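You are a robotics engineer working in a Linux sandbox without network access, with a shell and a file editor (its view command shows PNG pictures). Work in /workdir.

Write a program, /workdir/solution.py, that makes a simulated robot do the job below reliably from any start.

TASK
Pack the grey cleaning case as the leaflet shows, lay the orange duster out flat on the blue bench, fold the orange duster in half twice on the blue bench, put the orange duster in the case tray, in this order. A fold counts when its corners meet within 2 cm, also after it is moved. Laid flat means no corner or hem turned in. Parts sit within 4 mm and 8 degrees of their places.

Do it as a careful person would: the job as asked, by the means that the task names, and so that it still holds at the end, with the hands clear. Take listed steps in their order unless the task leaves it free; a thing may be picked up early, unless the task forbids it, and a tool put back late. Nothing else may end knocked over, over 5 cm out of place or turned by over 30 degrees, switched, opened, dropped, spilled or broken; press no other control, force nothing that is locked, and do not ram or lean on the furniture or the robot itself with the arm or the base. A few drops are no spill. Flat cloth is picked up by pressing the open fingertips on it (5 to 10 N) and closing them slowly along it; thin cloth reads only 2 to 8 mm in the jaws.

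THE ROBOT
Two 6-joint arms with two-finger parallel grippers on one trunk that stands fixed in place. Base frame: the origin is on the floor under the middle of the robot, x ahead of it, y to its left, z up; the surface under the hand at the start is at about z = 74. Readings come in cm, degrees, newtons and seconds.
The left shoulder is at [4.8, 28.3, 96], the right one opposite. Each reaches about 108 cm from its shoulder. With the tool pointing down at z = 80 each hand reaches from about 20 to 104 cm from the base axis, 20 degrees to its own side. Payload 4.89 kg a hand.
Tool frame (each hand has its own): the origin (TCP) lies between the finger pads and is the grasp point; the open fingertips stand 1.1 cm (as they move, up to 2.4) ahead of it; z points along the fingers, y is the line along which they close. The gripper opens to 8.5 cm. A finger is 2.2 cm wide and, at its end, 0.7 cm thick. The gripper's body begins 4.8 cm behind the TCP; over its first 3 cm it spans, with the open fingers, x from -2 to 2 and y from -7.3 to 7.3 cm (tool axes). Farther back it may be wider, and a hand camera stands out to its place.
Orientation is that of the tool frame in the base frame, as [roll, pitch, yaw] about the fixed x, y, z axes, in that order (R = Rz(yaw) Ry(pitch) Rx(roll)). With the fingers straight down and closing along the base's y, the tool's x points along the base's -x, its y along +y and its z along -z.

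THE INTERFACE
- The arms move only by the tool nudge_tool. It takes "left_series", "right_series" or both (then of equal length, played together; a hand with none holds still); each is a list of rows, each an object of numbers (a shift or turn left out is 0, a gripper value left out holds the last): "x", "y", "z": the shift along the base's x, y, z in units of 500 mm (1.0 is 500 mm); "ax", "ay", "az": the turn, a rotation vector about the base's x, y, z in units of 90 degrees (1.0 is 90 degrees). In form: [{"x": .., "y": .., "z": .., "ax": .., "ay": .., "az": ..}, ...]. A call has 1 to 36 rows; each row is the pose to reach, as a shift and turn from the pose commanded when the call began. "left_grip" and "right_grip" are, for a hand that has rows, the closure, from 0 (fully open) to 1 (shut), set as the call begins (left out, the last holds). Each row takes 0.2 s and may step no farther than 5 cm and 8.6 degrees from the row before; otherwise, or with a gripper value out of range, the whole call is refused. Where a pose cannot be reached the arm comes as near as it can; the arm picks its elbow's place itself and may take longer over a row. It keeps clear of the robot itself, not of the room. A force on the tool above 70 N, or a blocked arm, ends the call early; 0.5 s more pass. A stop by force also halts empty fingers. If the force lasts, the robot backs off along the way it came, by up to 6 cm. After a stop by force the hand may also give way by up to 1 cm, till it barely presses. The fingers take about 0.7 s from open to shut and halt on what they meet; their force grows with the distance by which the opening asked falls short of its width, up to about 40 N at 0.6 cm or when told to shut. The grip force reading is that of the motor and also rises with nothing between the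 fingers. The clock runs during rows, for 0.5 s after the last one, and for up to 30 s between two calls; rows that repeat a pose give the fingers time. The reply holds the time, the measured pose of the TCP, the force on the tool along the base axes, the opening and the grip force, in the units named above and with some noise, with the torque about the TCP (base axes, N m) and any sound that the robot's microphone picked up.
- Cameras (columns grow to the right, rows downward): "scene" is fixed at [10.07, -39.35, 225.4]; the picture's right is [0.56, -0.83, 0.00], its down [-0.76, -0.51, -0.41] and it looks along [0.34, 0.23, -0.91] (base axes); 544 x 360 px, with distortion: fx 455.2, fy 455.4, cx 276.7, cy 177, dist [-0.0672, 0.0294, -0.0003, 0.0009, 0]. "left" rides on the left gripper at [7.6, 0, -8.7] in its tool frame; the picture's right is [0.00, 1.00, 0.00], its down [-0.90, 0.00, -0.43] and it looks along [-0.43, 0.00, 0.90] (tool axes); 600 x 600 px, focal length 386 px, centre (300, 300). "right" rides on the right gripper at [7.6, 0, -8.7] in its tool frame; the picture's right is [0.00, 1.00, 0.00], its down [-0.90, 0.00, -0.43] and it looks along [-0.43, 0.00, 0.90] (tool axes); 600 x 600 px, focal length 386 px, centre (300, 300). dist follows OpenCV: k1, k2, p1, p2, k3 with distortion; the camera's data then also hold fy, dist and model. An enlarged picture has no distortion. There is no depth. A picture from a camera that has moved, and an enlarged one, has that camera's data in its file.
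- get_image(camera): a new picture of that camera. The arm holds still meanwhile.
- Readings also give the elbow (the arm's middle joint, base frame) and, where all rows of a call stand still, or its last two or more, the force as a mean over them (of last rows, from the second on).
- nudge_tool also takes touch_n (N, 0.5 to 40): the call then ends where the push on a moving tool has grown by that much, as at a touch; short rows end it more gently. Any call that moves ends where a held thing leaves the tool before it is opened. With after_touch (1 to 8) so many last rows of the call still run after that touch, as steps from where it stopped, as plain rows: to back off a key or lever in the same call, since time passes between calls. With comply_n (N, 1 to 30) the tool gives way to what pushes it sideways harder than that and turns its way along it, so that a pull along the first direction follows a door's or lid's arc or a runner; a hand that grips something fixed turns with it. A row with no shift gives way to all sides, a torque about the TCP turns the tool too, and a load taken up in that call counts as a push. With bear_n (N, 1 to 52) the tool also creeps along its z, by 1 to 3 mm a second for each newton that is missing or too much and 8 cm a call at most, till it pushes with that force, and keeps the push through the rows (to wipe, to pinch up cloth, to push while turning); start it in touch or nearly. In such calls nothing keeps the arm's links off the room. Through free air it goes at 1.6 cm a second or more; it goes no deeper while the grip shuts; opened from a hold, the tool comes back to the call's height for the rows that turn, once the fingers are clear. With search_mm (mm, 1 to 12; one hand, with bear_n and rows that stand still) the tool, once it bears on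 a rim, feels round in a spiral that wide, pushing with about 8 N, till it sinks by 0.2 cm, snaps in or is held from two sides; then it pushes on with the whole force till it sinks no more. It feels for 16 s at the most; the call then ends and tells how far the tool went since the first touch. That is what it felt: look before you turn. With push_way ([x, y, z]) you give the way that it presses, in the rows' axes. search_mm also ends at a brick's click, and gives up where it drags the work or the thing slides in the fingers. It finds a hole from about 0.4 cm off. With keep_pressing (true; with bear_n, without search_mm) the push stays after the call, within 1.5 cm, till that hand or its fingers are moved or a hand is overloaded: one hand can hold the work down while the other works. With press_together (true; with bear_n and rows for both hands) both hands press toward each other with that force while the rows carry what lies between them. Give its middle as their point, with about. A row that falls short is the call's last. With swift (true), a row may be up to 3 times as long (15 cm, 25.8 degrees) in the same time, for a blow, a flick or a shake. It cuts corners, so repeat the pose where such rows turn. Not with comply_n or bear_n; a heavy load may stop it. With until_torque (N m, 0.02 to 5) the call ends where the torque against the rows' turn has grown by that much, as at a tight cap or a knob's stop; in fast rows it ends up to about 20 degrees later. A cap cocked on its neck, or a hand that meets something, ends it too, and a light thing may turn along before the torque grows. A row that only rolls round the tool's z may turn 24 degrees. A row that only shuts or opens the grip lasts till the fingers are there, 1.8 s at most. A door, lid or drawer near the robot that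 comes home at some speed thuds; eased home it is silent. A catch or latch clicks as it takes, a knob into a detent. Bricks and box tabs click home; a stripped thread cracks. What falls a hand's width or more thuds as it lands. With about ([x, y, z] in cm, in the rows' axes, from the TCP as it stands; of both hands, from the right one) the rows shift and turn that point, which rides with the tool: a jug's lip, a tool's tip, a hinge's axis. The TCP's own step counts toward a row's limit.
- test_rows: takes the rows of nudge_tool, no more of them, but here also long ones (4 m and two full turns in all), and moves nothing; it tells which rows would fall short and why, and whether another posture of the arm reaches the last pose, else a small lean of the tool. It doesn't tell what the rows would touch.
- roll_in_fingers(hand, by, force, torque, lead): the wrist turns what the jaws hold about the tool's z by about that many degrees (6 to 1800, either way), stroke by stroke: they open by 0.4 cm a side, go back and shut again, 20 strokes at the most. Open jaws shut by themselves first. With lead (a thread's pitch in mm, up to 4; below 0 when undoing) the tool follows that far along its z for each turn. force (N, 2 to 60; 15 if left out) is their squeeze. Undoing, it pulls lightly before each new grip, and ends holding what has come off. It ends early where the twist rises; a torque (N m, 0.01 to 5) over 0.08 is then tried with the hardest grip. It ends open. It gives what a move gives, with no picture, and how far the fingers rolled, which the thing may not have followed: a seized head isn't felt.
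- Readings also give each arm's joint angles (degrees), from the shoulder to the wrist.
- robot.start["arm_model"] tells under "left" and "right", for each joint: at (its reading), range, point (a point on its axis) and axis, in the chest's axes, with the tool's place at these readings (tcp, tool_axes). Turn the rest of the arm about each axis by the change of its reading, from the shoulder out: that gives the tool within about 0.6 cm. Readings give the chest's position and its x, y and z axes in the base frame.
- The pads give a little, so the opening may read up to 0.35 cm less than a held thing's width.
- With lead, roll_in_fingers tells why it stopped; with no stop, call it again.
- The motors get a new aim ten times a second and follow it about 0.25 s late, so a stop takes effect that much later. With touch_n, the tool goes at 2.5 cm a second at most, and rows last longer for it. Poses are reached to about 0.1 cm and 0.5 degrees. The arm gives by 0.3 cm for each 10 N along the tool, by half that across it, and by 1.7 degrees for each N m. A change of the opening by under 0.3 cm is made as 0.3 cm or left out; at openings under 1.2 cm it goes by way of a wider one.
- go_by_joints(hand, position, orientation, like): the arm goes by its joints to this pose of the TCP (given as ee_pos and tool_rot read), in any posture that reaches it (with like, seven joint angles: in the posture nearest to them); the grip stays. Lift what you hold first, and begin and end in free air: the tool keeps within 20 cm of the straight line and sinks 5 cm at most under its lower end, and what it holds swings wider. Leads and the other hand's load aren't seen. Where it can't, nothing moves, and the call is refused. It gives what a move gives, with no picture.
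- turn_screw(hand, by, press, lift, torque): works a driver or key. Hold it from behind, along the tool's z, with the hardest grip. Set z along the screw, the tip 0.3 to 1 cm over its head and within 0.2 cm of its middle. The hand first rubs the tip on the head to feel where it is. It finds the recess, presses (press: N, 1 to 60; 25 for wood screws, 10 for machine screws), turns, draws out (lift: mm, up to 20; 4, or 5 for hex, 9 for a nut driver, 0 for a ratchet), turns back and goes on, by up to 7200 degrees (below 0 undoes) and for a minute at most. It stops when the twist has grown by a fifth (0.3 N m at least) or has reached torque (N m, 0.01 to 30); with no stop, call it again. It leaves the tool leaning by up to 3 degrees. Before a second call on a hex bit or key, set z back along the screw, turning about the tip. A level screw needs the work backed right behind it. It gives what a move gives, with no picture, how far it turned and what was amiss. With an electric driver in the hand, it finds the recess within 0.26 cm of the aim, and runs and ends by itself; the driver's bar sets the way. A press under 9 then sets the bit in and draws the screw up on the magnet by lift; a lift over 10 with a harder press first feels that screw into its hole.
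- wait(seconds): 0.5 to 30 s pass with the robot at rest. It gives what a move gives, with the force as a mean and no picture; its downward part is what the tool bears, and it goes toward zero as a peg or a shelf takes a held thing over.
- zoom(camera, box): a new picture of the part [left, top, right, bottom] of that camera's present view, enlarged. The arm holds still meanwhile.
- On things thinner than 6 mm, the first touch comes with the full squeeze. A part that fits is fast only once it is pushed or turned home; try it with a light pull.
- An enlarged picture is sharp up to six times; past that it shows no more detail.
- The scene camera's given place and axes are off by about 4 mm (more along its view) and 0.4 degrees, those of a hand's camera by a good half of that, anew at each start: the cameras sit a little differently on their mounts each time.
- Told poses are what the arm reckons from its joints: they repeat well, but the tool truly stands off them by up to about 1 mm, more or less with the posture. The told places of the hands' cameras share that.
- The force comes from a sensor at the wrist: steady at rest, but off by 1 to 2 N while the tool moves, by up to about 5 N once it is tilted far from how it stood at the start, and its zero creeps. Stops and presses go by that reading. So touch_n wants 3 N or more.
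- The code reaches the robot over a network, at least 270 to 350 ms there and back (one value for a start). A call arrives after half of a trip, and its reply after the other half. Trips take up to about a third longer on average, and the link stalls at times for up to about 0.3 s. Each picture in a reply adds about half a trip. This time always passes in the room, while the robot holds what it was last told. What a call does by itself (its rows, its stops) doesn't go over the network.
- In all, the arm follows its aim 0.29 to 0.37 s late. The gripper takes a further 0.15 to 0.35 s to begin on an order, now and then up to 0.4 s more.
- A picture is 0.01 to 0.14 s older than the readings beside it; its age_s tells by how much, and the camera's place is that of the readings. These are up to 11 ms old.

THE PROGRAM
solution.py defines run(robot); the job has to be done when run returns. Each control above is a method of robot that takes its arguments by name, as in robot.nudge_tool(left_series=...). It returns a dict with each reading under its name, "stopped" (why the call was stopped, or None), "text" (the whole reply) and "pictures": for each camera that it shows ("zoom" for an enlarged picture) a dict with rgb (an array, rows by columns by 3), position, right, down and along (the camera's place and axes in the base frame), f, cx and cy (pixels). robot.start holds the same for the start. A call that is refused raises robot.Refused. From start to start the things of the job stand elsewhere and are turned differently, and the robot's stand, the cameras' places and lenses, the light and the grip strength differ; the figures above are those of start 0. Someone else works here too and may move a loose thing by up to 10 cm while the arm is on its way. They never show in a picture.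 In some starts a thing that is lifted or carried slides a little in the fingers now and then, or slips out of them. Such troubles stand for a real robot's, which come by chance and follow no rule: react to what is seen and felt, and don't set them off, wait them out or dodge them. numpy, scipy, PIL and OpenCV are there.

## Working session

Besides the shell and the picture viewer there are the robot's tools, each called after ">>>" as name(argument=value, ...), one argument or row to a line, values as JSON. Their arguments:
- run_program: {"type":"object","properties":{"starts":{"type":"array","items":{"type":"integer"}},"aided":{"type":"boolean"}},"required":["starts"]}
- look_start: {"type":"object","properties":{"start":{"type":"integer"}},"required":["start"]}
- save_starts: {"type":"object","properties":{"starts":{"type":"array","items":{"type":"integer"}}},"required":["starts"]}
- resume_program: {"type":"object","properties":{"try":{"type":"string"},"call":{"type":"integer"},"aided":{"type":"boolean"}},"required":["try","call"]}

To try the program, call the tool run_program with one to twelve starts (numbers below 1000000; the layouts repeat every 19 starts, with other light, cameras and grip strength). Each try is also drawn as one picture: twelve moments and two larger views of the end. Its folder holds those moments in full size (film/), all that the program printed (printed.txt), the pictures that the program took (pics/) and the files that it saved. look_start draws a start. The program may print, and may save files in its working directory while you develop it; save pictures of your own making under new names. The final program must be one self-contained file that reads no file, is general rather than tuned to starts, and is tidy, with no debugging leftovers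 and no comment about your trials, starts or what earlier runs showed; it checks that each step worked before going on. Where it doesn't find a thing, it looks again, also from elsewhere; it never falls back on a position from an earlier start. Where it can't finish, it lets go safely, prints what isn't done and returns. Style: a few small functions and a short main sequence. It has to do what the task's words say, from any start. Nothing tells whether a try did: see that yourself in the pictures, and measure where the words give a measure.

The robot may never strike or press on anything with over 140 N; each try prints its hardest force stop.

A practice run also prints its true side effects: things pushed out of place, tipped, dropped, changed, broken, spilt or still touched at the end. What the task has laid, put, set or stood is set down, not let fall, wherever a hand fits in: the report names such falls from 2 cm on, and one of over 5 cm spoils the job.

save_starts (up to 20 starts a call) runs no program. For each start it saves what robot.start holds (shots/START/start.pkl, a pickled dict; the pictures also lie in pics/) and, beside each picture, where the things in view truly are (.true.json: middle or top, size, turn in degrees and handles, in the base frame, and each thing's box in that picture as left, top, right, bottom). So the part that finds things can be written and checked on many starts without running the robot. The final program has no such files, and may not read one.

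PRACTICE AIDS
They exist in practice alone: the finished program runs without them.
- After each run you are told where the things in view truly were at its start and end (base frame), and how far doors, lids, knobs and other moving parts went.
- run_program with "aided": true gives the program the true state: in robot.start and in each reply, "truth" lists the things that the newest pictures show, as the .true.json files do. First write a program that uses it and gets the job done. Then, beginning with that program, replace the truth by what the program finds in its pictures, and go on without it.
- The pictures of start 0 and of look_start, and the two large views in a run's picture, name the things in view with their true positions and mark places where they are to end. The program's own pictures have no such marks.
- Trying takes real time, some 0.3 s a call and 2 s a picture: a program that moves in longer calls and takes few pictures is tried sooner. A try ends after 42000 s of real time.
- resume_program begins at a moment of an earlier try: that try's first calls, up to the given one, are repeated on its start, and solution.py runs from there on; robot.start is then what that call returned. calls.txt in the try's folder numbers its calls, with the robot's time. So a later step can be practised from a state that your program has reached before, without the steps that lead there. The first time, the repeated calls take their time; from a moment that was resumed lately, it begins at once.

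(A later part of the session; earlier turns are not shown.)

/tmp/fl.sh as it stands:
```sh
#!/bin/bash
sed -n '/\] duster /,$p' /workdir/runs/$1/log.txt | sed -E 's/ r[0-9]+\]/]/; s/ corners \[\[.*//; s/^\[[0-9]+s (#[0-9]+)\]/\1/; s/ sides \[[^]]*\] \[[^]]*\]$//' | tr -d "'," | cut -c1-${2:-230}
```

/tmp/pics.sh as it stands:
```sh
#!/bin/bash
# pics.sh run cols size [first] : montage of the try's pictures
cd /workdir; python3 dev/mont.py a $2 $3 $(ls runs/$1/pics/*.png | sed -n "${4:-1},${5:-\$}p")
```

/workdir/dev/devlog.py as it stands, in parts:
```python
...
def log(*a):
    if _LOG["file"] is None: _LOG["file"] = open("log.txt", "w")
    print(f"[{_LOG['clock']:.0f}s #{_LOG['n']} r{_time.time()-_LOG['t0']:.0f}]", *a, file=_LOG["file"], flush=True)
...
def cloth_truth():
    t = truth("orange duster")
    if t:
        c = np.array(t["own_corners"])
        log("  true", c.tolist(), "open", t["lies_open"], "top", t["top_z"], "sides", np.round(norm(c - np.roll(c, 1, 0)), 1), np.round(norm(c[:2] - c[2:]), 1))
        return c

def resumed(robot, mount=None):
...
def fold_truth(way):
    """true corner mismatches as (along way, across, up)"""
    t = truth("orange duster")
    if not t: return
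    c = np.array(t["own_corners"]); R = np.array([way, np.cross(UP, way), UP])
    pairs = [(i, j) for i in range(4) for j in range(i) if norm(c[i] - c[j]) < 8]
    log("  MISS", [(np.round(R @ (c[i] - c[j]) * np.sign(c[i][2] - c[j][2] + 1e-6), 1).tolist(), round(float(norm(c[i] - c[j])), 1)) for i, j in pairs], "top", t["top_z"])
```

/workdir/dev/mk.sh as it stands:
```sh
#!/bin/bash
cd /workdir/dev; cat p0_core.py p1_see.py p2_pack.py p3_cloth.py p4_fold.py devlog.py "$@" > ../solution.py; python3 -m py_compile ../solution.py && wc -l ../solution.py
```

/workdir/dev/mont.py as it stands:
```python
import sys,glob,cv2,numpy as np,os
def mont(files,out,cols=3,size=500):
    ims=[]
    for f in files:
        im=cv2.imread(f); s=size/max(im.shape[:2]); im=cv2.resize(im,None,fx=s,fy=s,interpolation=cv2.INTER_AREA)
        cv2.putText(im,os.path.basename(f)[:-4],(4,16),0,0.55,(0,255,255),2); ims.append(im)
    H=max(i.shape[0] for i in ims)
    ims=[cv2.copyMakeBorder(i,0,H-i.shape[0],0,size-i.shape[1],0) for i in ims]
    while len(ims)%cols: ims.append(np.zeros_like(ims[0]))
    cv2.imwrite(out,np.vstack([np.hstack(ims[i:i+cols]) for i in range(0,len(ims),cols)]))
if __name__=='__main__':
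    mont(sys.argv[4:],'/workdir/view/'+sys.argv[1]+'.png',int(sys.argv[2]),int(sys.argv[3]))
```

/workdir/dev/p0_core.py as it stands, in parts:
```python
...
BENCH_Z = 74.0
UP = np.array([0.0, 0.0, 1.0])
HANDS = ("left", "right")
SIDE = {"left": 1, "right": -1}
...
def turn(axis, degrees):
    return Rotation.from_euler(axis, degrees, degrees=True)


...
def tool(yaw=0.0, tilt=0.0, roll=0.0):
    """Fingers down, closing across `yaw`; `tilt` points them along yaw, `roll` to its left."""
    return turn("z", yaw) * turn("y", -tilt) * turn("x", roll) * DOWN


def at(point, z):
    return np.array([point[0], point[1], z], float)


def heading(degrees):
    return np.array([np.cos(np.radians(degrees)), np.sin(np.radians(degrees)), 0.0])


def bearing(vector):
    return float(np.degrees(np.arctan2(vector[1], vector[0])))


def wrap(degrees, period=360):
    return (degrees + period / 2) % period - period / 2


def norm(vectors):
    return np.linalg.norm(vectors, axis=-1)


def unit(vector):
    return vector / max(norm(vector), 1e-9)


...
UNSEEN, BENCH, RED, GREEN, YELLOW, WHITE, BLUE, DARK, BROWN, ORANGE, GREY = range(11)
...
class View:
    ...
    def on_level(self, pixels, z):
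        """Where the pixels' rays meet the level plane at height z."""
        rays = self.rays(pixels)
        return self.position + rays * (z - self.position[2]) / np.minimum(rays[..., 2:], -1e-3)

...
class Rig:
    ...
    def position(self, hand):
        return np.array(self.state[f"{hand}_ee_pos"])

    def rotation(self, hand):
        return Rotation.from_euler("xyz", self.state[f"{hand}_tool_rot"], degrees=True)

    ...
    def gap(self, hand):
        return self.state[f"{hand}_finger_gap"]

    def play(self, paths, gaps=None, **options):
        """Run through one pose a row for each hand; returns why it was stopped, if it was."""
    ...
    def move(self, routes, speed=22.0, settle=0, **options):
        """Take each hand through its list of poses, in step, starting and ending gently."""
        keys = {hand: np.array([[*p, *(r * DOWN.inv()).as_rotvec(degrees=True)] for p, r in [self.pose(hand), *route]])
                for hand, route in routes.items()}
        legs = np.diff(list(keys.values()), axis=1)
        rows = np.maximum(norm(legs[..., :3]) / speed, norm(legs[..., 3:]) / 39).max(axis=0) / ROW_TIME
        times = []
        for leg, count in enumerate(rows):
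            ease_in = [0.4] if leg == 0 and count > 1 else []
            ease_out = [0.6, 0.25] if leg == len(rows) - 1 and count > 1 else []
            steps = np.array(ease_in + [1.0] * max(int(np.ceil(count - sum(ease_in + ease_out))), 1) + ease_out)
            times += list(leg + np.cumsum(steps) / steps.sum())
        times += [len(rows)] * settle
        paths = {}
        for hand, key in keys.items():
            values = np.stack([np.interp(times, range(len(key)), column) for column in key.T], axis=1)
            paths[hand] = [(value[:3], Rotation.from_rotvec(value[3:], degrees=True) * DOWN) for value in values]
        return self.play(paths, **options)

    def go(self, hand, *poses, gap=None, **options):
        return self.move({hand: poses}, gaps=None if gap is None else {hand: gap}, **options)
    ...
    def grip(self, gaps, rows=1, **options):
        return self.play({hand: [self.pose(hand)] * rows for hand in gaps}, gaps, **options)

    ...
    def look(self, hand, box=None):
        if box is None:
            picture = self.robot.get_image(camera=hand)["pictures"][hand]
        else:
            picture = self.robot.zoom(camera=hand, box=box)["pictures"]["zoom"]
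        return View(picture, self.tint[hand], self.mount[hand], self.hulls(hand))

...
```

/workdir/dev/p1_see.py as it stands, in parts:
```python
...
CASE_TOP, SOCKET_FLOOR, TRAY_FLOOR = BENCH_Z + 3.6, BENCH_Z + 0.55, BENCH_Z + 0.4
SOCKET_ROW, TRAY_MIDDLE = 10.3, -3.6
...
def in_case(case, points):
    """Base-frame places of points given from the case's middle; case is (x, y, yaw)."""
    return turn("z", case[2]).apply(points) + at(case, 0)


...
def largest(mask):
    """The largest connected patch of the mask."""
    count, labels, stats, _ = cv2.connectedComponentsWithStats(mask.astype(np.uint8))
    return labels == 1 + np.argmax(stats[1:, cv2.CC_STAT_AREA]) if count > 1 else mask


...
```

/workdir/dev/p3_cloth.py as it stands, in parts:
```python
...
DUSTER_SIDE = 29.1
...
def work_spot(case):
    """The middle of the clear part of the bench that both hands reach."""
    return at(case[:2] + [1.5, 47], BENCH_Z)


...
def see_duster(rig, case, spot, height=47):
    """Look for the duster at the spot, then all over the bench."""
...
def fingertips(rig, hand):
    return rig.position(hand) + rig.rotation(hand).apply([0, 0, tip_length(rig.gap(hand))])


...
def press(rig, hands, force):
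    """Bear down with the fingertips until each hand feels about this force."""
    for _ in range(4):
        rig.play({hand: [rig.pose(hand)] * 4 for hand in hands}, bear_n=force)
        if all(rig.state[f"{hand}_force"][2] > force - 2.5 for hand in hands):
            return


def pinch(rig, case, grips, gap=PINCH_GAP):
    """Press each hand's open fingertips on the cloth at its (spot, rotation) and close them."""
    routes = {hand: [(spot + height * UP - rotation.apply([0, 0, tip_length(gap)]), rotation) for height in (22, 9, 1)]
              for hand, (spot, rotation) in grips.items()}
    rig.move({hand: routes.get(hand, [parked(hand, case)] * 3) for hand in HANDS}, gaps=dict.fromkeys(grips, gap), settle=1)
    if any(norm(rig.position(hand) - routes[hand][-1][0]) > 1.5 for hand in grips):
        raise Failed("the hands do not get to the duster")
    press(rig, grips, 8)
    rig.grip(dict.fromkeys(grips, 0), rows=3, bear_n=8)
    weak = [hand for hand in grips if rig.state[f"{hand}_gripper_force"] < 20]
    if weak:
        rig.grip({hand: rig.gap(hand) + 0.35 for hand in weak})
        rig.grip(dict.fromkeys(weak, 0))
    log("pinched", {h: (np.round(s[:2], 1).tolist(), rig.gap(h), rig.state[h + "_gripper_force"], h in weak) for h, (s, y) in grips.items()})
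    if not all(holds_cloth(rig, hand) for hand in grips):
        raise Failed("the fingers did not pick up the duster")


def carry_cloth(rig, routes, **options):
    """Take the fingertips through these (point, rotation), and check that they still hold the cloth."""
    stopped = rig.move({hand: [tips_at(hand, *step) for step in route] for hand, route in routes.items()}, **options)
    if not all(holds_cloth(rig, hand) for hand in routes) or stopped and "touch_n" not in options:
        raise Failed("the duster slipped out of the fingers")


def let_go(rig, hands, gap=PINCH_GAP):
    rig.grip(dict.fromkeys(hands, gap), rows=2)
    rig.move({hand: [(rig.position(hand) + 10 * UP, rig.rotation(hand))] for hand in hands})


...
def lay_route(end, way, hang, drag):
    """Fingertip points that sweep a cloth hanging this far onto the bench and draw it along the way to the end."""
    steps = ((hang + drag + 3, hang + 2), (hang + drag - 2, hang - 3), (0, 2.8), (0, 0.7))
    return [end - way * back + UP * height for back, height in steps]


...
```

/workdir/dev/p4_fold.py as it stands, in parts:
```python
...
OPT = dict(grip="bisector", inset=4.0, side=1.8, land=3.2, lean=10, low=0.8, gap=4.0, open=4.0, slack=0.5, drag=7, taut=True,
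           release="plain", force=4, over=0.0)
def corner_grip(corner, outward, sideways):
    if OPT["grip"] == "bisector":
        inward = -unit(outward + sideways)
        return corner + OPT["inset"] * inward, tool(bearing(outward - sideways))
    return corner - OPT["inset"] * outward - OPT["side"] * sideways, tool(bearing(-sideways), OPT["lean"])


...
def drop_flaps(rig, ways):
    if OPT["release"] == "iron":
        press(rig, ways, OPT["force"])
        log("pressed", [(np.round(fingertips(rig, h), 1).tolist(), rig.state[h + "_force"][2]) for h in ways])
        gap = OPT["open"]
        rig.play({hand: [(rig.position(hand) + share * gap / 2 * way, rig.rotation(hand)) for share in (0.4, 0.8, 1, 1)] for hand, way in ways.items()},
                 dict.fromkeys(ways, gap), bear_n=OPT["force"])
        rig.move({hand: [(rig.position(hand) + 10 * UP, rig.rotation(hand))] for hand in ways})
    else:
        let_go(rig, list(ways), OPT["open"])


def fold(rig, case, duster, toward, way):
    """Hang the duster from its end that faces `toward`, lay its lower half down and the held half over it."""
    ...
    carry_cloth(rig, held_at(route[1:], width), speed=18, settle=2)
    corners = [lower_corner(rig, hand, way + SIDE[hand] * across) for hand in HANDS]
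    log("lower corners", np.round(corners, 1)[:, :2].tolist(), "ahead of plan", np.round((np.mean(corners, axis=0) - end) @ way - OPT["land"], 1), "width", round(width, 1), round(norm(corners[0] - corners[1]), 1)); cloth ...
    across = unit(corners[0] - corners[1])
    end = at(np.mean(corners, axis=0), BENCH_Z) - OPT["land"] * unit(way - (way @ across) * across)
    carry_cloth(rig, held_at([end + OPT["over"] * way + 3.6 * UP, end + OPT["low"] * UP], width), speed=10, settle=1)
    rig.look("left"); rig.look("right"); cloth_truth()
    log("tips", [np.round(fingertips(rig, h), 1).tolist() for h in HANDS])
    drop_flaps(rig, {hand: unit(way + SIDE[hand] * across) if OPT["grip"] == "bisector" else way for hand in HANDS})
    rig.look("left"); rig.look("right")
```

View /workdir/view/a.png

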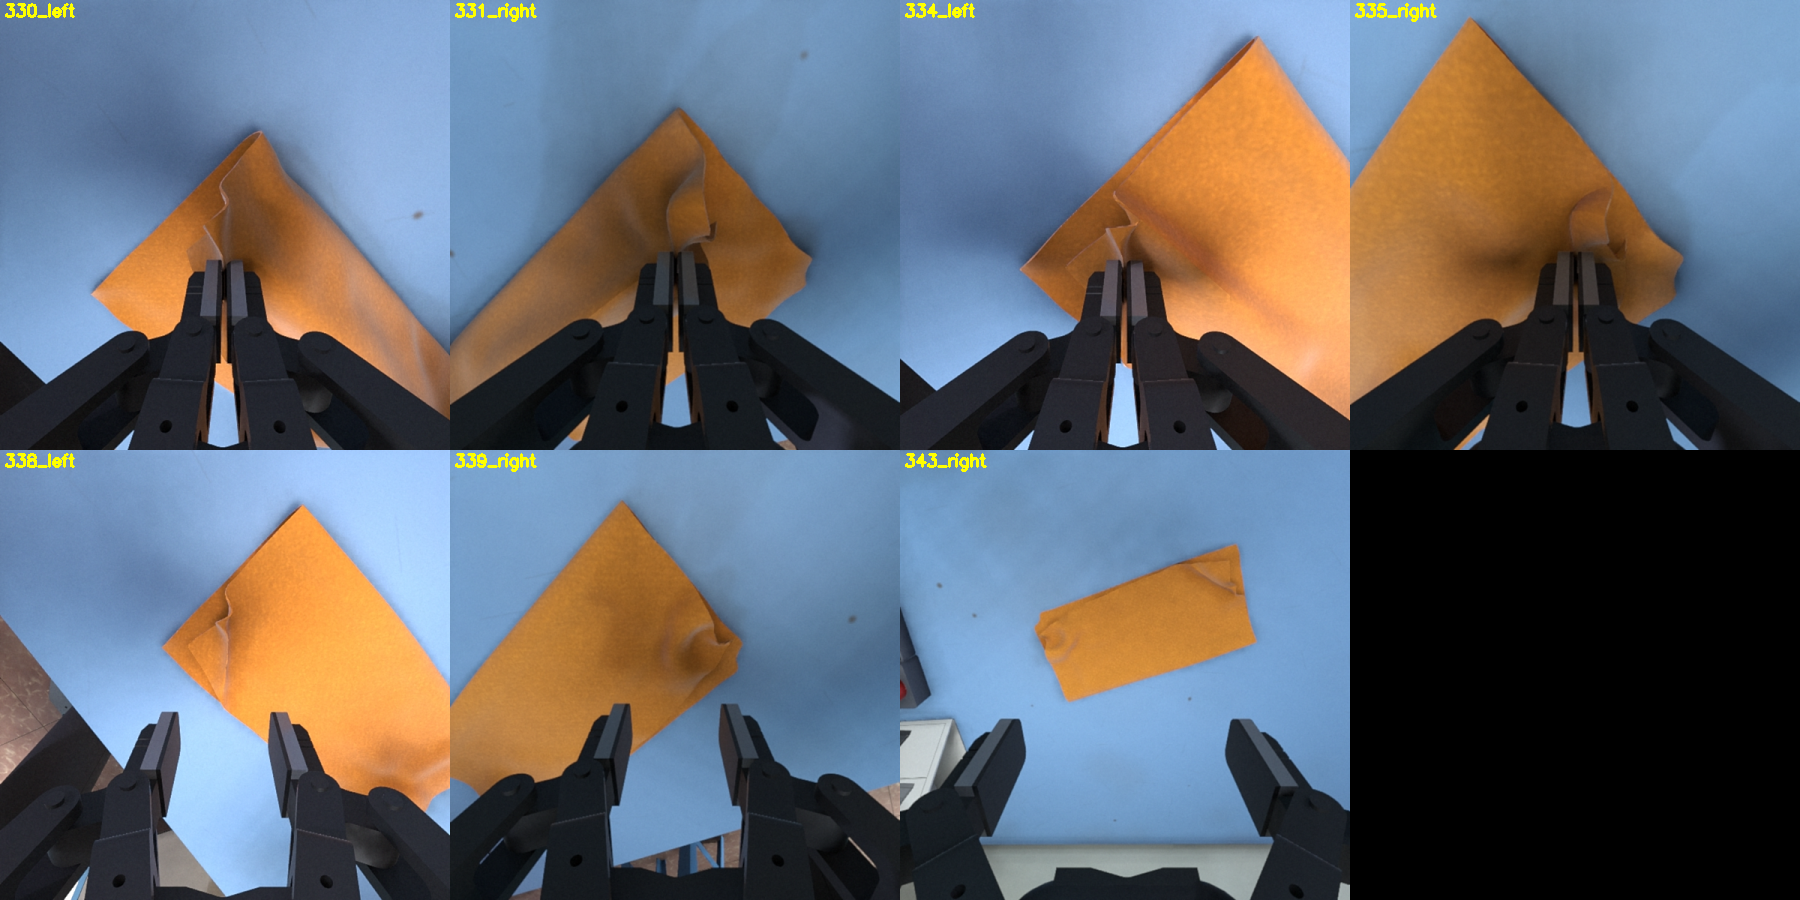

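```bash
cd /workdir; cat > dev/x4.py <<'E'

def run(robot):
    rig = resumed(robot, [0.08, -0.011, -0.168, 0.229, 0.14, 0.066]); case = np.array([58.33, -33.54, 0])
    OPT.update(release="iron", open=4.6, force=4)
    ways = {h: rig.rotation(h).apply([0, 1, 0]) for h in HANDS}
    drop_flaps(rig, {h: w * np.sign(w @ heading(200)) for h, w in ways.items()})
    rig.look("left"); rig.look("right")
    duster = see_duster(rig, case, work_spot(case), 32); fold_truth(heading(200))
E
dev/mk.sh x4.py; sed -i 's/s\/ corners \\\[\\\[\.\*\/\/;/s\/(duster.*) corners \\[\\[.*\/\\1\/;/' /tmp/fl.sh; cat /tmp/fl.sh | tail -1 | cut -c1-200
```

```text
1383 ../solution.py
sed -n '/\] duster /,$p' /workdir/runs/$1/log.txt | sed -E 's/ r[0-9]+\]/]/; s/(duster.*) corners \[\[.*/\1/; s/^\[[0-9]+s (#[0-9]+)\]/\1/; s/ sides \[[^]]*\] \[[^]]*\]$//' | tr -d "'," | cut -c1-${2:
```

>>> resume_program(
  try="017_start3",
  call=285,
  aided=true,
)

```text
start 3: the program ran to its end; ended at 750 s after 13 calls; force stops 0; side effects: none; picture: runs/018_start3/film.png
truly, at the start (base frame, cm): contact cleaner can middle [49.1, 33.6, 80.2], turned -89.0 degrees; swab tube middle [44.9, 0.9, 78.4], turned 133.0 degrees; polish jar middle [57.0, 7.4, 76.7], turned 74.0 degrees; dusting brush middle [56.8, 24.8, 74.8], turned -117.0 degrees; spirit bottle middle [50.3, 40.6, 78.1], turned 8.0 degrees; dial oil vial middle [51.6, 16.1, 77.9], turned -91.0 degrees; orange duster middle [69.6, 23.5, 76.1], its own corners [[65.3, 21.3, 74.1], [71.4, 15.5, 74.1], [63.8, 23.5, 74.7], [72.0, 34.8, 74.1]], 23% lying open; blue bench top [74.8, -3.5, 74.0], turned -90.0 degrees; case tray top [54.7, -34.0, 74.4], turned -90.0 degrees; grey cleaning case middle [58.3, -34.0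, 75.8], turned -90.0 degrees; leaflet middle [87.1, -39.0, 87.3], turned -87.0 degrees
truly, at the end (base frame, cm): contact cleaner can middle [68.6, -24.0, 80.8], turned 57.0 degrees; swab tube middle [68.5, -28.4, 79.0], turned 123.0 degrees; polish jar middle [68.6, -32.8, 77.4], turned 76.0 degrees; dusting brush middle [68.6, -36.9, 80.7], turned -90.0 degrees; spirit bottle middle [68.6, -40.4, 78.7], turned 8.0 degrees; dial oil vial middle [68.6, -44.1, 78.5], turned 79.0 degrees; orange duster middle [60.3, 10.8, 74.3], its own corners [[60.3, -4.1, 74.8], [58.1, -3.4, 74.1], [49.3, 22.8, 74.1], [50.2, 23.1, 74.7]], 51% lying open; blue bench top [74.8, -3.5, 74.0], turned -90.0 degrees; case tray top [54.7, -33.6, 74.4], turned -90.0 degrees
```

```bash
cd /workdir; cut -c1-200 runs/018_start3/log.txt; /tmp/pics.sh 018_start3 3 600 $(( $(ls runs/018_start3/pics/*.png | wc -l) - 2 ))
```

```text
[735s #5 r108] pressed [([54.3, 22.4, 74.3], 1.7), ([62.9, 2.0, 74.2], 4.0)]
[749s #13 r126] duster 424 sides [14.1 29.1 12.8 29.8] corners [[63.2, 26.7], [49.7, 22.6], [58.7, -5.1], [71.1, -2.0]]
[749s #13 r126]   true [[60.3, -4.1, 74.8], [58.1, -3.4, 74.1], [49.3, 22.8, 74.1], [50.2, 23.1, 74.7]] open 0.51 top 75.9 sides [29.   2.4 27.6  1.1] [29.1 27.7]
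[749s #13 r126]   MISS [([-1.8, 1.4, 0.7], 2.4), ([-0.9, 0.0, 0.6], 1.1)] top 75.9
```

View /workdir/view/a.png

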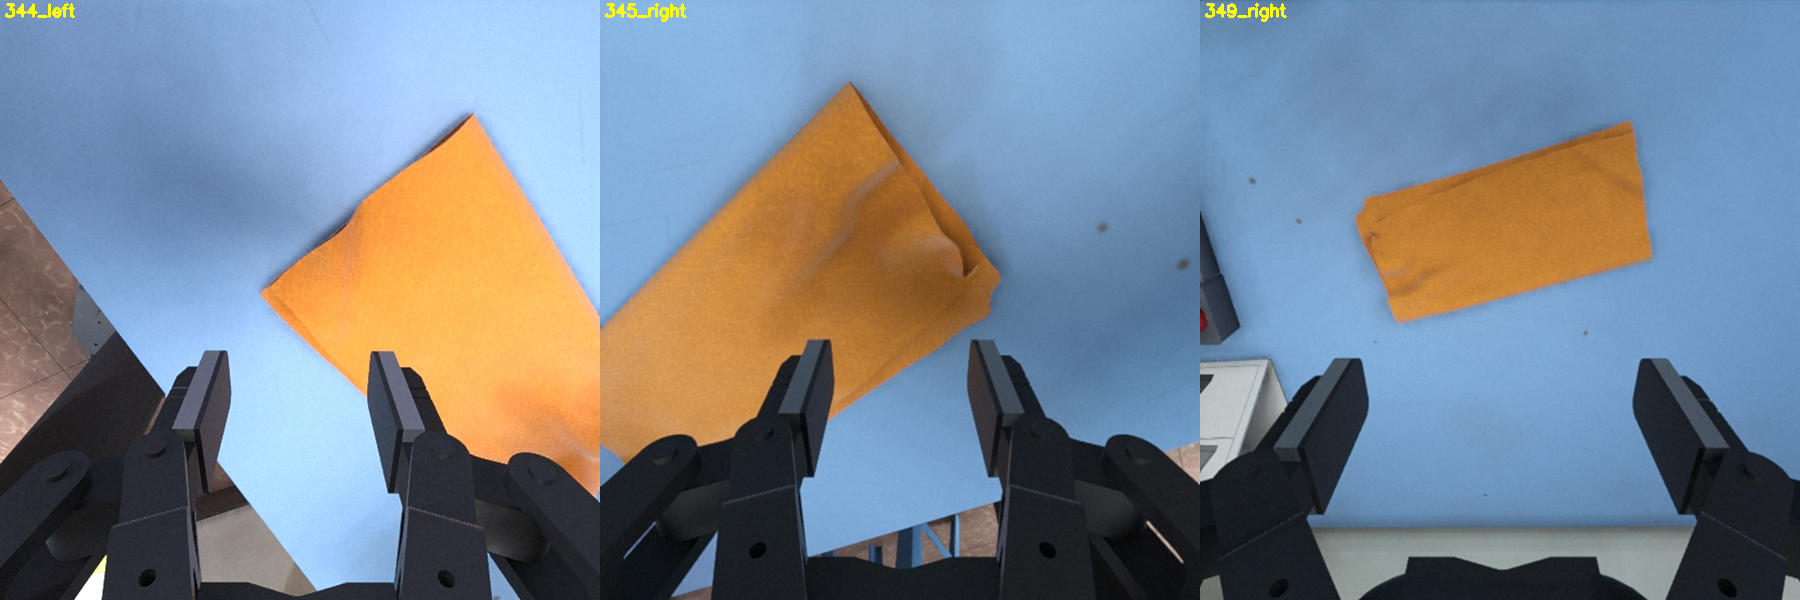

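```bash
cd /workdir; python3 - <<'E'
p='/workdir/dev/p4_fold.py'; s=open(p).read()
s=s.replace('''    return corner - OPT["inset"] * outward - OPT["side"] * sideways, tool(bearing(-sideways), OPT["lean"])
''','''    if OPT["grip"] == "hem":
        return corner - OPT["inset"] * sideways - OPT["side"] * outward, tool(bearing(-outward))
    return corner - OPT["inset"] * outward - OPT["side"] * sideways, tool(bearing(-sideways), OPT["lean"])
''')
s=s.replace('''share * gap / 2 * way''','''share * (gap / 2 + OPT.get("extra", 0)) * way''')
s=s.replace('''{hand: unit(way + SIDE[hand] * across) if OPT["grip"] == "bisector" else way for hand in HANDS}''','''{hand: dict(bisector=unit(way + SIDE[hand] * across), hem=SIDE[hand] * across, square=way)[OPT["grip"]] for hand in HANDS}''')
s+='''

def stow(rig, case, duster, stack):
    """Take the folded duster by its four corners and lay it in the tray."""
    index = np.argmax(duster.corners @ stack)
    corner = duster.corners[index]
    outward, way = unit(corner - duster.corners[index - 2]), heading(case[2] - 45)
    change = wrap(bearing(way) - bearing(outward))
    spot, yaw = corner - OPT["stow_inset"] * outward, case[2] + 45 - change
    pinch(rig, case, {"right": (spot, tool(yaw))}, OPT["stow_gap"])
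    route = lay_route(in_case(case, [TRAY_MIDDLE, 0, TRAY_FLOOR + 0.3]) + (9 - OPT["stow_inset"]) * way, way, 13.5, 3)
    carry_cloth(rig, {"right": [(spot - 4 * outward + 17 * UP, tool(yaw))] + [(point, tool(yaw + change)) for point in route]}, speed=14)
    rig.look("right"); fold_truth(way)
    let_go(rig, ["right"], OPT["stow_gap"])
'''
open(p,'w').write(s)
E
cat > dev/x3.py <<'E'


def run(robot):
    rig = resumed(robot, [0.08, -0.011, -0.168, 0.229, 0.14, 0.066]); case = np.array([58.33, -33.54, 0])
    duster = see_duster(rig, case, work_spot(case))
    OPT.update(grip="hem", inset=4.3, side=1.5, land=1.3, release="iron", open=4.4, extra=0.7, slack=0.3)
    fold(rig, case, duster, heading(180), heading(200))
    duster = see_duster(rig, case, work_spot(case), 32); fold_truth(heading(200))
    OPT.update(grip="square", inset=4.3, side=1.8, land=4.6, release="iron", open=4.4, extra=0, slack=0, taut=False, stow_inset=5.5, stow_gap=4)
    fold(rig, case, duster, heading(110), heading(180))
    duster = see_duster(rig, case, work_spot(case), 25); fold_truth(heading(180))
    stow(rig, case, duster, heading(225))
    duster = see_duster(rig, case, in_case(case, [TRAY_MIDDLE, 0, TRAY_FLOOR]), 25); fold_truth(heading(-45))
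E
dev/mk.sh x3.py
```

```text
1404 ../solution.py
```

>>> resume_program(
  try="008_start3",
  call=267,
  aided=true,
)

```text
start 3: the program ran to its end; ended at 817 s after 60 calls; force stops 0; side effects: none; picture: runs/019_start3/film.png
truly, at the start (base frame, cm): contact cleaner can middle [49.1, 33.6, 80.2], turned -89.0 degrees; swab tube middle [44.9, 0.9, 78.4], turned 133.0 degrees; polish jar middle [57.0, 7.4, 76.7], turned 74.0 degrees; dusting brush middle [56.8, 24.8, 74.8], turned -117.0 degrees; spirit bottle middle [50.3, 40.6, 78.1], turned 8.0 degrees; dial oil vial middle [51.6, 16.1, 77.9], turned -91.0 degrees; orange duster middle [69.6, 23.5, 76.1], its own corners [[65.3, 21.3, 74.1], [71.4, 15.5, 74.1], [63.8, 23.5, 74.7], [72.0, 34.8, 74.1]], 23% lying open; blue bench top [74.8, -3.5, 74.0], turned -90.0 degrees; case tray top [54.7, -34.0, 74.4], turned -90.0 degrees; grey cleaning case middle [58.3, -34.0, 75.8], turned -90.0 degrees; leaflet middle [87.1, -39.0, 87.3], turned -87.0 degrees
truly, at the end (base frame, cm): contact cleaner can middle [68.6, -24.0, 80.8], turned 57.0 degrees; swab tube middle [68.5, -28.4, 79.0], turned 123.0 degrees; polish jar middle [68.6, -32.8, 77.4], turned 76.0 degrees; dusting brush middle [68.6, -36.9, 80.7], turned -90.0 degrees; spirit bottle middle [68.6, -40.4, 78.7], turned 8.0 degrees; dial oil vial middle [68.6, -44.1, 78.5], turned 79.0 degrees; orange duster middle [50.8, -25.2, 76.2], its own corners [[55.5, -21.0, 74.2], [45.3, -21.0, 75.2], [44.1, -21.4, 77.1], [60.4, -40.2, 75.3]], 46% lying open; blue bench top [74.8, -3.5, 74.0], turned -90.0 degrees; case tray top [54.7, -33.6, 74.4], turned -90.0 degrees; grey cleaning case middle [58.3, -33.6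, 75.8], turned -90.0 degrees; leaflet middle [87.1, -39.0, 87.3], turned -87.0 degrees
```

```bash
cd /workdir; /tmp/fl.sh 019_start3 | tail -n +3; /tmp/pics.sh 019_start3 6 330 5
```

```text
#8 pinched {left: ([45.1 21.9] 0.24 30.9 False) right: ([45.2 2.7] 0.24 30.4 False)}
#10 taut 19.3 18.4
#13 lower corners [[51.2 26.9] [62.0 -0.2]] ahead of plan 0.7 width 18.1 29.2
#13   true [[66.3 5.8 77.4] [61.5 1.3 74.1] [51.0 26.9 74.2] [59.4 24.6 78.2]] open 0.56 top 81.9
#16   true [[59.4 3.6 74.3] [61.1 1.5 74.1] [50.9 27.2 74.3] [51.7 24.3 74.7]] open 0.49 top 76.3
#16 tips [[54.5 22.2 74.8] [61.2 5.3 74.9]]
#19 pressed [([54.5 22.2 74.3] 3.1) ([61.3 5.4 74.3] 3.9)]
#27 duster 430 sides [14.1 27.7 14.1 30. ]
#27   true [[59.0 3.3 74.4] [60.8 1.1 74.1] [50.7 27.1 74.1] [50.6 26.4 74.8]] open 0.5 top 76.7
#27   MISS [([0.9 -2.7 0.3] 2.9) ([0.3 0.6 0.7] 1.0)] top 76.7
#32 pinched {left: ([64.1 27.0] 0.36 19.2 True) right: ([54.2 23.5] 0.36 30.5 True)}
#36 lower corners [[52.7 18.9] [54.3 5.0]] ahead of plan 0.7 width 10.5 14.0
#36   true [[54.3 4.9 74.4] [54.0 7.2 75.6] [64.7 6.0 77.2] [63.8 6.5 78.9]] open 0.29 top 82.1
#39   true [[54.3 5.0 74.5] [54.0 7.4 75.6] [58.1 5.6 74.4] [56.6 5.3 74.6]] open 0.24 top 76.6
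#39 tips [[57.6 17.6 74.9] [58.6 7.2 74.9]]
#40 pressed [([57.5 17.6 74.7] 2.4) ([58.6 7.3 74.7] 4.3)]
#48 duster 216 sides [13.3 14.3 13.9 15. ]
#48   true [[54.1 4.5 74.5] [53.4 6.6 75.6] [58.2 5.4 74.4] [53.9 5.2 74.8]] open 0.25 top 76.9
#48   MISS [([0.7 -2.1 1.1] 2.5) ([4.1 0.9 0.1] 4.2) ([4.8 -1.2 1.2] 5.1) ([0.2 -0.7 0.3] 0.8) ([0.5 -1.4 0.8] 1.7) ([4.3 0.2 0.4] 4.3)] top 76.9
#53 pinched {right: ([57.7 8.9] 0.24 30.2 True)}
#55   MISS [([-0.5 -1.2 2.0] 2.4)] top 79.7
#60 duster 414 sides [14.2 21.1 21.1 21.8]
#60   true [[55.5 -21.0 74.2] [45.3 -21.0 75.2] [44.1 -21.4 77.1] [60.4 -40.2 75.3]] open 0.46 top 79.6
#60   MISS [([-0.6 -1.1 1.9] 2.3)] top 79.6
```

View /workdir/view/a.png

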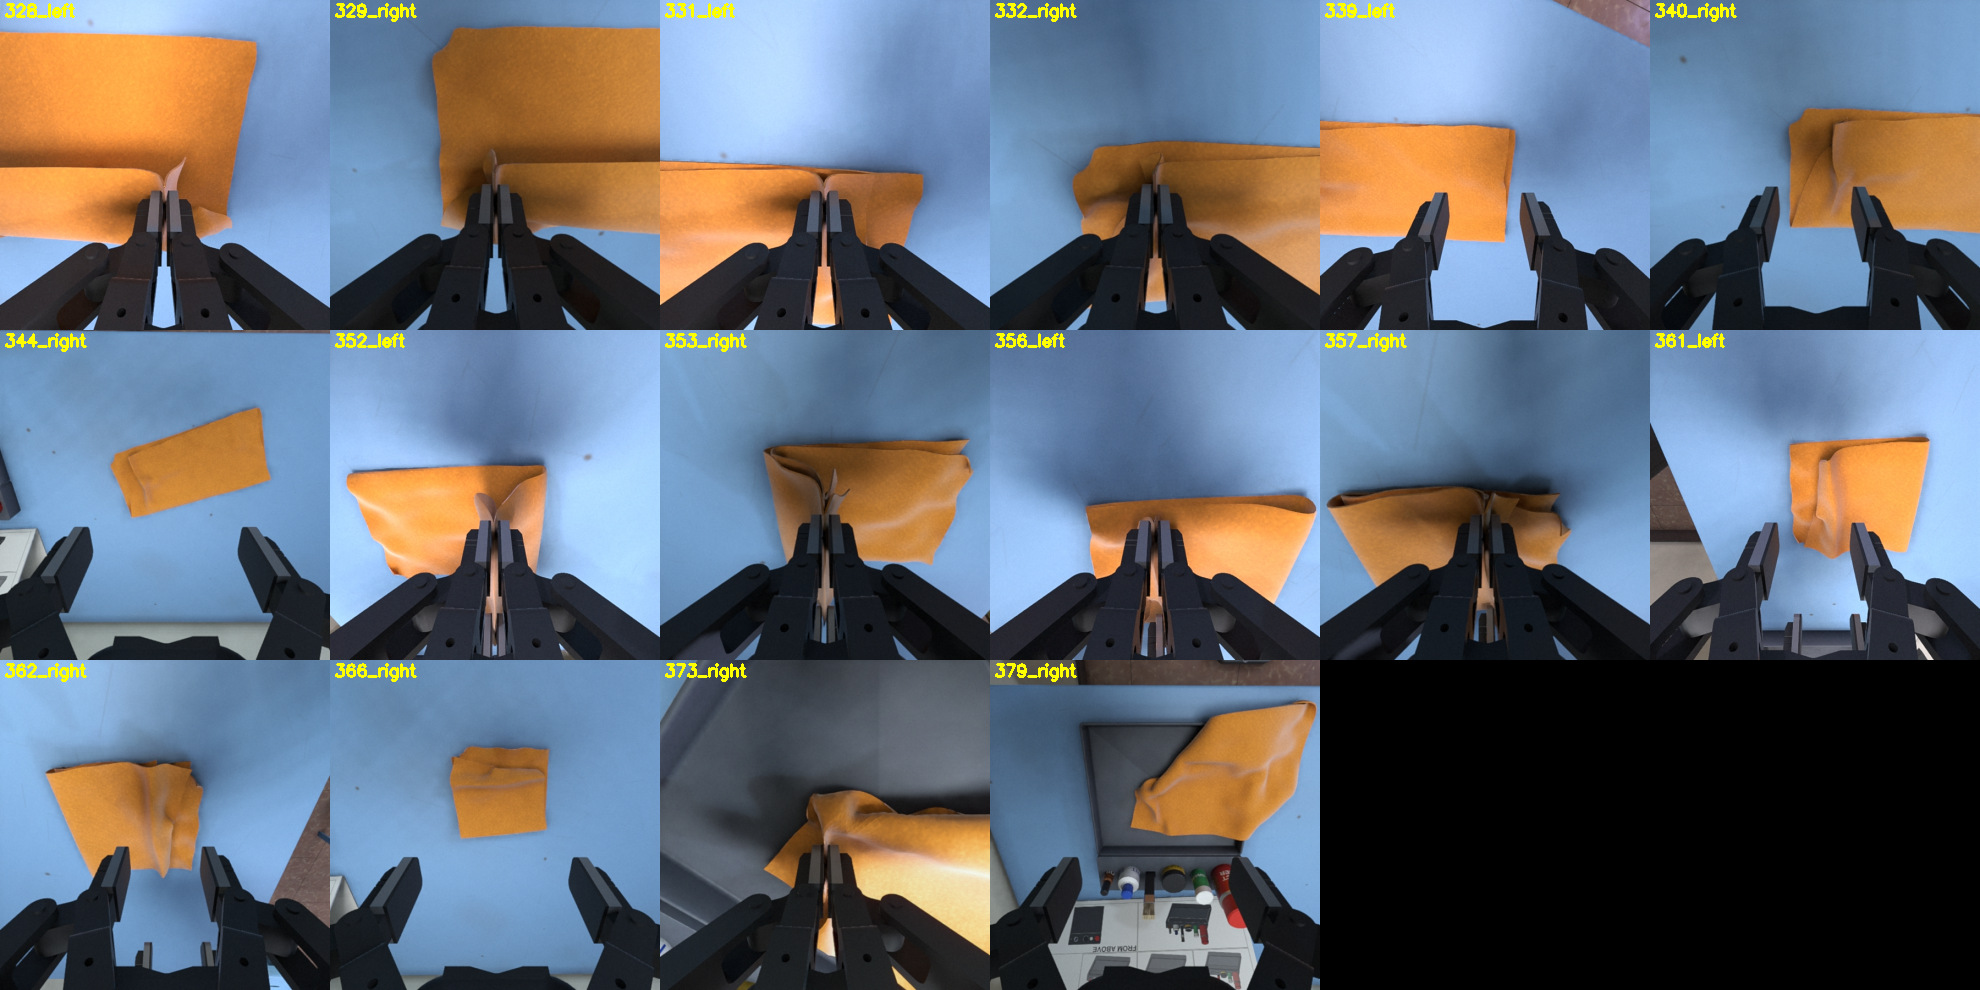

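```bash
cd /workdir; python3 - <<'E'
p='/workdir/dev/p3_cloth.py'; s=open(p).read()
s=s.replace('''    rig.grip(dict.fromkeys(grips, 0), rows=3, bear_n=8)
''','''    paths = {}
    for hand, (spot, rotation) in grips.items():
        inward = unit(np.mean([other for other, _ in grips.values()], axis=0) - spot)
        give = gap / 2 * abs(inward @ rotation.apply([0, 1, 0])) * inward
        paths[hand] = [(rig.position(hand) + give, rig.rotation(hand))] * 3
    rig.play(paths, dict.fromkeys(grips, 0), bear_n=8)
''')
open(p,'w').write(s)
E
cat > dev/p4_fold.py <<'E'


# ---------------------------------------------------------------- folding

OPT = dict(lean=10, gap=4.0, drag=7, force=4, tilt=35, roll=25)


def tilted(rotation, toward, degrees):
    """The tool's rotation with its fingers swung toward this level direction."""
    return Rotation.from_rotvec(degrees * np.cross(toward, UP), degrees=True) * rotation


def lower_corner(rig, hand, direction):
    """The duster's farthest point on the bench in this direction, as the hand's camera shows it."""
    view = rig.look(hand)
    rows, columns = np.nonzero(largest(cv2.morphologyEx((view.colours == ORANGE).astype(np.uint8), cv2.MORPH_OPEN, np.ones((3, 3)))))
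    points = view.on_level(np.stack([columns, rows], axis=1), BENCH_Z + 0.2)
    return points[np.argmax(points @ direction)]


def iron(rig, flaps, gap, extra):
    """Press on the cloth and open the fingers so that one stays and the other draws the pinched ridge out."""
    press(rig, flaps, OPT["force"])
    log("pressed", [(np.round(fingertips(rig, h), 1).tolist(), rig.state[h + "_force"][2]) for h in flaps])
    rig.play({hand: [(rig.position(hand) + share * (gap / 2 + extra) * flap, rig.rotation(hand)) for share in (0.4, 0.8, 1, 1)]
              for hand, flap in flaps.items()}, dict.fromkeys(flaps, gap), bear_n=OPT["force"])
    rig.move({hand: [(rig.position(hand) + 10 * UP, rig.rotation(hand))] for hand in flaps})


def fold(rig, case, duster, toward, way):
    """Hang the duster from its end that faces `toward`, lay its lower half down and the held half over it."""
    ends = sorted(duster.corners[np.argsort(-duster.corners @ toward)[:2]], key=lambda corner: -corner[1])
    across = unit(ends[0] - ends[1])
    outward = np.cross(across, UP) * np.sign(np.cross(across, UP) @ toward)
    wide = OPT["grip"] == "hem"
    grips = {}
    for hand, corner in zip(HANDS, ends):
        sideways = SIDE[hand] * across
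        grips[hand] = ((corner - OPT["inset"] * sideways - OPT["side"] * outward, tool(bearing(-outward))) if wide else
                       (corner - OPT["inset"] * outward - OPT["side"] * sideways, tool(bearing(-sideways), OPT["lean"])))
    change = turn("z", wrap(bearing(way) - bearing(outward)))
    across = change.apply(across)
    pinch(rig, case, grips, OPT["gap"])
    width = norm(fingertips(rig, "left") - fingertips(rig, "right")) + OPT["stretch"]

    def held_at(points):
        return {hand: [(point + SIDE[hand] * width / 2 * across, change * rotation) for point in points]
                for hand, (_, rotation) in grips.items()}

    end, hang = work_spot(case) + 2 * way, DUSTER_SIDE - (1.5 if wide else 5.5)
    half = hang - DUSTER_SIDE / 2
    turning = end - (half + 3.5) * way + (half - 0.5) * UP
    route = [turning + (15 + OPT["drag"] + 3) * way + 17 * UP, turning + (15 + OPT["drag"] - 2) * way + 12 * UP, turning, turning, end - 6.5 * way + 6.5 * UP]
    carry_cloth(rig, {hand: [(fingertips(rig, hand) - outward * 6 + 12 * UP, rotation)] + held_at(route)[hand] for hand, (spot, rotation) in grips.items()}, speed=18, settle=2)
    corners = [lower_corner(rig, hand, way + SIDE[hand] * across) for hand in HANDS]
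    log("lower corners", np.round(corners, 1)[:, :2].tolist(), "ahead of plan", np.round((np.mean(corners, axis=0) - end) @ way - OPT["land"], 1), "width", round(width, 1), round(norm(corners[0] - corners[1]), 1), [rig.state[h + "_force"][1] for h in HANDS]); cloth_truth()
    across = unit(corners[0] - corners[1])
    end = at(np.mean(corners, axis=0), BENCH_Z) - OPT["land"] * unit(way - (way @ across) * across)
    flaps = {hand: SIDE[hand] * across if wide else way for hand in HANDS}
    steps = (((across, OPT["roll"]), 4.2, 4.2), ((across, OPT["roll"]), 1, 4.2), ((-across, OPT["roll"]), 1, 4.2), ((-across, OPT["roll"]), 1, 1), ((way, 0), 0.7, 0.7)) if wide else (
        ((way, OPT["tilt"]), 4, 4), ((way, OPT["tilt"]), 1.2, 1.2), ((way, 0), 0.9, 0.9))
    carry_cloth(rig, {hand: [(point + step[1 + index] * UP, tilted(rotation, *step[0])) for step in steps]
                      for index, (hand, [(point, rotation)]) in enumerate(held_at([end]).items())}, speed=10, settle=1)
    rig.look("left"); rig.look("right"); cloth_truth()
    iron(rig, flaps, OPT["gap"] + 0.4, OPT["extra"])
    rig.look("left"); rig.look("right")


def stow(rig, case, duster, stack):
    """Take the folded duster by its four corners and lay it in the tray."""
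    index = np.argmax(duster.corners @ stack)
    corner = duster.corners[index]
    flap, sideways = (unit(corner - duster.corners[(index + step) % 4]) for step in (-1, 1))
    change = wrap(case[2] - 90 - bearing(flap))
    spot, yaw = corner - OPT["stow_inset"] * flap - OPT["stow_side"] * sideways, case[2] - change
    pinch(rig, case, {"right": (spot, tool(yaw))}, OPT["stow_gap"])
    way, flap = heading(case[2] - 45), heading(case[2] - 90)
    end = in_case(case, [TRAY_MIDDLE + 7 - OPT["stow_side"], -2.5, TRAY_FLOOR + 0.4])
    route = lay_route(end, way, 13, 3)
    carry_cloth(rig, {"right": [(spot - 4 * unit(stack) + 16 * UP, tool(yaw))] + [(point, tilted(tool(yaw + change), flap, 30)) for point in route] + [(route[-1], tool(yaw + change))]}, speed=14)
    rig.look("right"); fold_truth(way); log("gap", rig.gap("right"))
    let_go(rig, ["right"], OPT["stow_gap"])
E
cat > dev/x3.py <<'E'


def run(robot):
    rig = resumed(robot, [0.08, -0.011, -0.168, 0.229, 0.14, 0.066]); case = np.array([58.33, -33.54, 0])
    duster = see_duster(rig, case, work_spot(case))
    OPT.update(grip="hem", inset=4.3, side=1.5, land=1.6, extra=0.7, stretch=0.5)
    fold(rig, case, duster, heading(180), heading(200))
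    duster = see_duster(rig, case, work_spot(case), 32); fold_truth(heading(200))
    OPT.update(grip="square", inset=4.3, side=1.8, land=4.8, extra=0, stretch=0, stow_inset=5.8, stow_side=2.5, stow_gap=6.5)
    fold(rig, case, duster, heading(110), heading(180))
    duster = see_duster(rig, case, work_spot(case), 25); fold_truth(heading(180))
    stow(rig, case, duster, heading(225))
    duster = see_duster(rig, case, in_case(case, [TRAY_MIDDLE, 0, TRAY_FLOOR]), 25); fold_truth(heading(-45))
E
dev/mk.sh x3.py
```

```text
1406 ../solution.py
```

>>> resume_program(
  try="008_start3",
  call=267,
  aided=true,
)

```text
start 3: the program ran to its end; ended at 812 s after 56 calls; force stops 0; side effects: none; picture: runs/020_start3/film.png
truly, at the start (base frame, cm): contact cleaner can middle [49.1, 33.6, 80.2], turned -89.0 degrees; swab tube middle [44.9, 0.9, 78.4], turned 133.0 degrees; polish jar middle [57.0, 7.4, 76.7], turned 74.0 degrees; dusting brush middle [56.8, 24.8, 74.8], turned -117.0 degrees; spirit bottle middle [50.3, 40.6, 78.1], turned 8.0 degrees; dial oil vial middle [51.6, 16.1, 77.9], turned -91.0 degrees; orange duster middle [69.6, 23.5, 76.1], its own corners [[65.3, 21.3, 74.1], [71.4, 15.5, 74.1], [63.8, 23.5, 74.7], [72.0, 34.8, 74.1]], 23% lying open; blue bench top [74.8, -3.5, 74.0], turned -90.0 degrees; case tray top [54.7, -34.0, 74.4], turned -90.0 degrees; grey cleaning case middle [58.3, -34.0, 75.8], turned -90.0 degrees; leaflet middle [87.1, -39.0, 87.3], turned -87.0 degrees
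truly, at the end (base frame, cm): contact cleaner can middle [68.6, -24.0, 80.8], turned 57.0 degrees; swab tube middle [68.5, -28.4, 79.0], turned 123.0 degrees; polish jar middle [68.6, -32.8, 77.4], turned 76.0 degrees; dusting brush middle [68.6, -36.9, 80.7], turned -90.0 degrees; spirit bottle middle [68.6, -40.4, 78.7], turned 8.0 degrees; dial oil vial middle [68.6, -44.1, 78.5], turned 79.0 degrees; orange duster middle [59.7, -34.1, 75.9], its own corners [[57.1, -40.7, 74.5], [54.0, -39.0, 75.5], [54.1, -40.7, 74.5], [55.9, -40.3, 75.9]], 18% lying open; blue bench top [74.8, -3.5, 74.0], turned -90.0 degrees; case tray top [54.7, -33.6, 74.4], turned -90.0 degrees; grey cleaning case middle [58.3, -33.6, 75.8], turned -90.0 degrees; leaflet middle [87.1, -39.0, 87.3], turned -87.0 degrees
```

```bash
cd /workdir; /tmp/fl.sh 020_start3 | tail -n +3; /tmp/pics.sh 020_start3 6 330 5
```

```text
#8 pinched {left: ([45.1 21.9] 0.36 31.0 False) right: ([45.2 2.7] 0.24 30.7 False)}
#11 lower corners [[56.8 28.4] [65.8 2.3]] ahead of plan -5.6 width 15.8 27.7 [0.8 0.8]
#11   true [[65.0 6.0 77.3] [67.1 2.9 74.1] [56.5 28.4 74.1] [58.9 22.8 77.5]] open 0.47 top 81.7
#14   true [[64.5 5.0 74.8] [67.1 2.9 74.1] [55.9 27.9 74.1] [57.3 25.3 74.6]] open 0.48 top 76.4
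#15 pressed [([60.3 23.3 74.7] 2.7) ([65.4 8.4 74.2] 4.0)]
#23 duster 432 sides [13.9 27.6 13.8 30.1]
#23   true [[65.9 1.1 74.2] [67.7 1.8 74.1] [56.0 27.3 74.1] [56.9 26.1 74.8]] open 0.5 top 76.0
#23   MISS [([1.9 0.0 0.1] 1.9) ([-0.4 1.4 0.7] 1.7)] top 76.0
#28 pinched {left: ([69.2 27.9] 0.33 31.3 False) right: ([59.7 23.8] 0.33 31.1 True)}
#31 lower corners [[50.7 18.7] [53.0 3.3]] ahead of plan 1.2 width 9.8 15.6 [0.2 1.2]
#31   true [[53.3 3.2 74.8] [51.4 7.4 75.1] [63.8 5.5 77.0] [63.2 6.2 78.9]] open 0.31 top 82.0
#34   true [[52.2 2.9 74.6] [50.6 7.5 75.2] [54.7 3.7 74.3] [55.9 4.7 74.5]] open 0.25 top 76.9
#36 pressed [([55.8 16.5 74.6] 2.3) ([57.3 7.0 74.8] 3.3)]
#44 duster 225 sides [13.8 15.9 13.  14.9]
#44   true [[51.5 2.8 74.7] [49.8 7.3 75.1] [50.4 4.1 74.1] [51.5 4.2 74.9]] open 0.26 top 76.7
#44   MISS [([1.7 -4.5 0.4] 4.8) ([-1.1 1.3 0.6] 1.8) ([0.6 -3.2 1.0] 3.4) ([0.0 -1.4 0.2] 1.4) ([1.7 -3.1 0.2] 3.5) ([-1.1 -0.1 0.8] 1.4)] top 76.7
#49 pinched {right: ([53.8 8.6] 0.69 18.8 True)}
#51   MISS [([-3.5 0.1 0.6] 3.6) ([-2.7 -1.1 0.5] 3.0) ([-0.8 1.3 0.1] 1.5) ([-2.4 0.8 0.2] 2.6) ([-1.1 -0.7 0.4] 1.4) ([-0.3 -2.0 0.3] 2.0)] top 78.8
#51 gap 0.63
#56 duster 181 sides [15.   9.7 11.2 14.6]
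#56   true [[57.1 -40.7 74.5] [54.0 -39.0 75.5] [54.1 -40.7 74.5] [55.9 -40.3 75.9]] open 0.18 top 78.7
#56   MISS [([-3.4 -1.0 1.0] 3.7) ([-2.1 -2.1 0.0] 3.0) ([-1.3 1.1 1.0] 2.0) ([-1.1 -0.6 1.4] 1.9) ([2.3 0.4 0.4] 2.3) ([1.0 1.6 1.4] 2.3)] top 78.7
```

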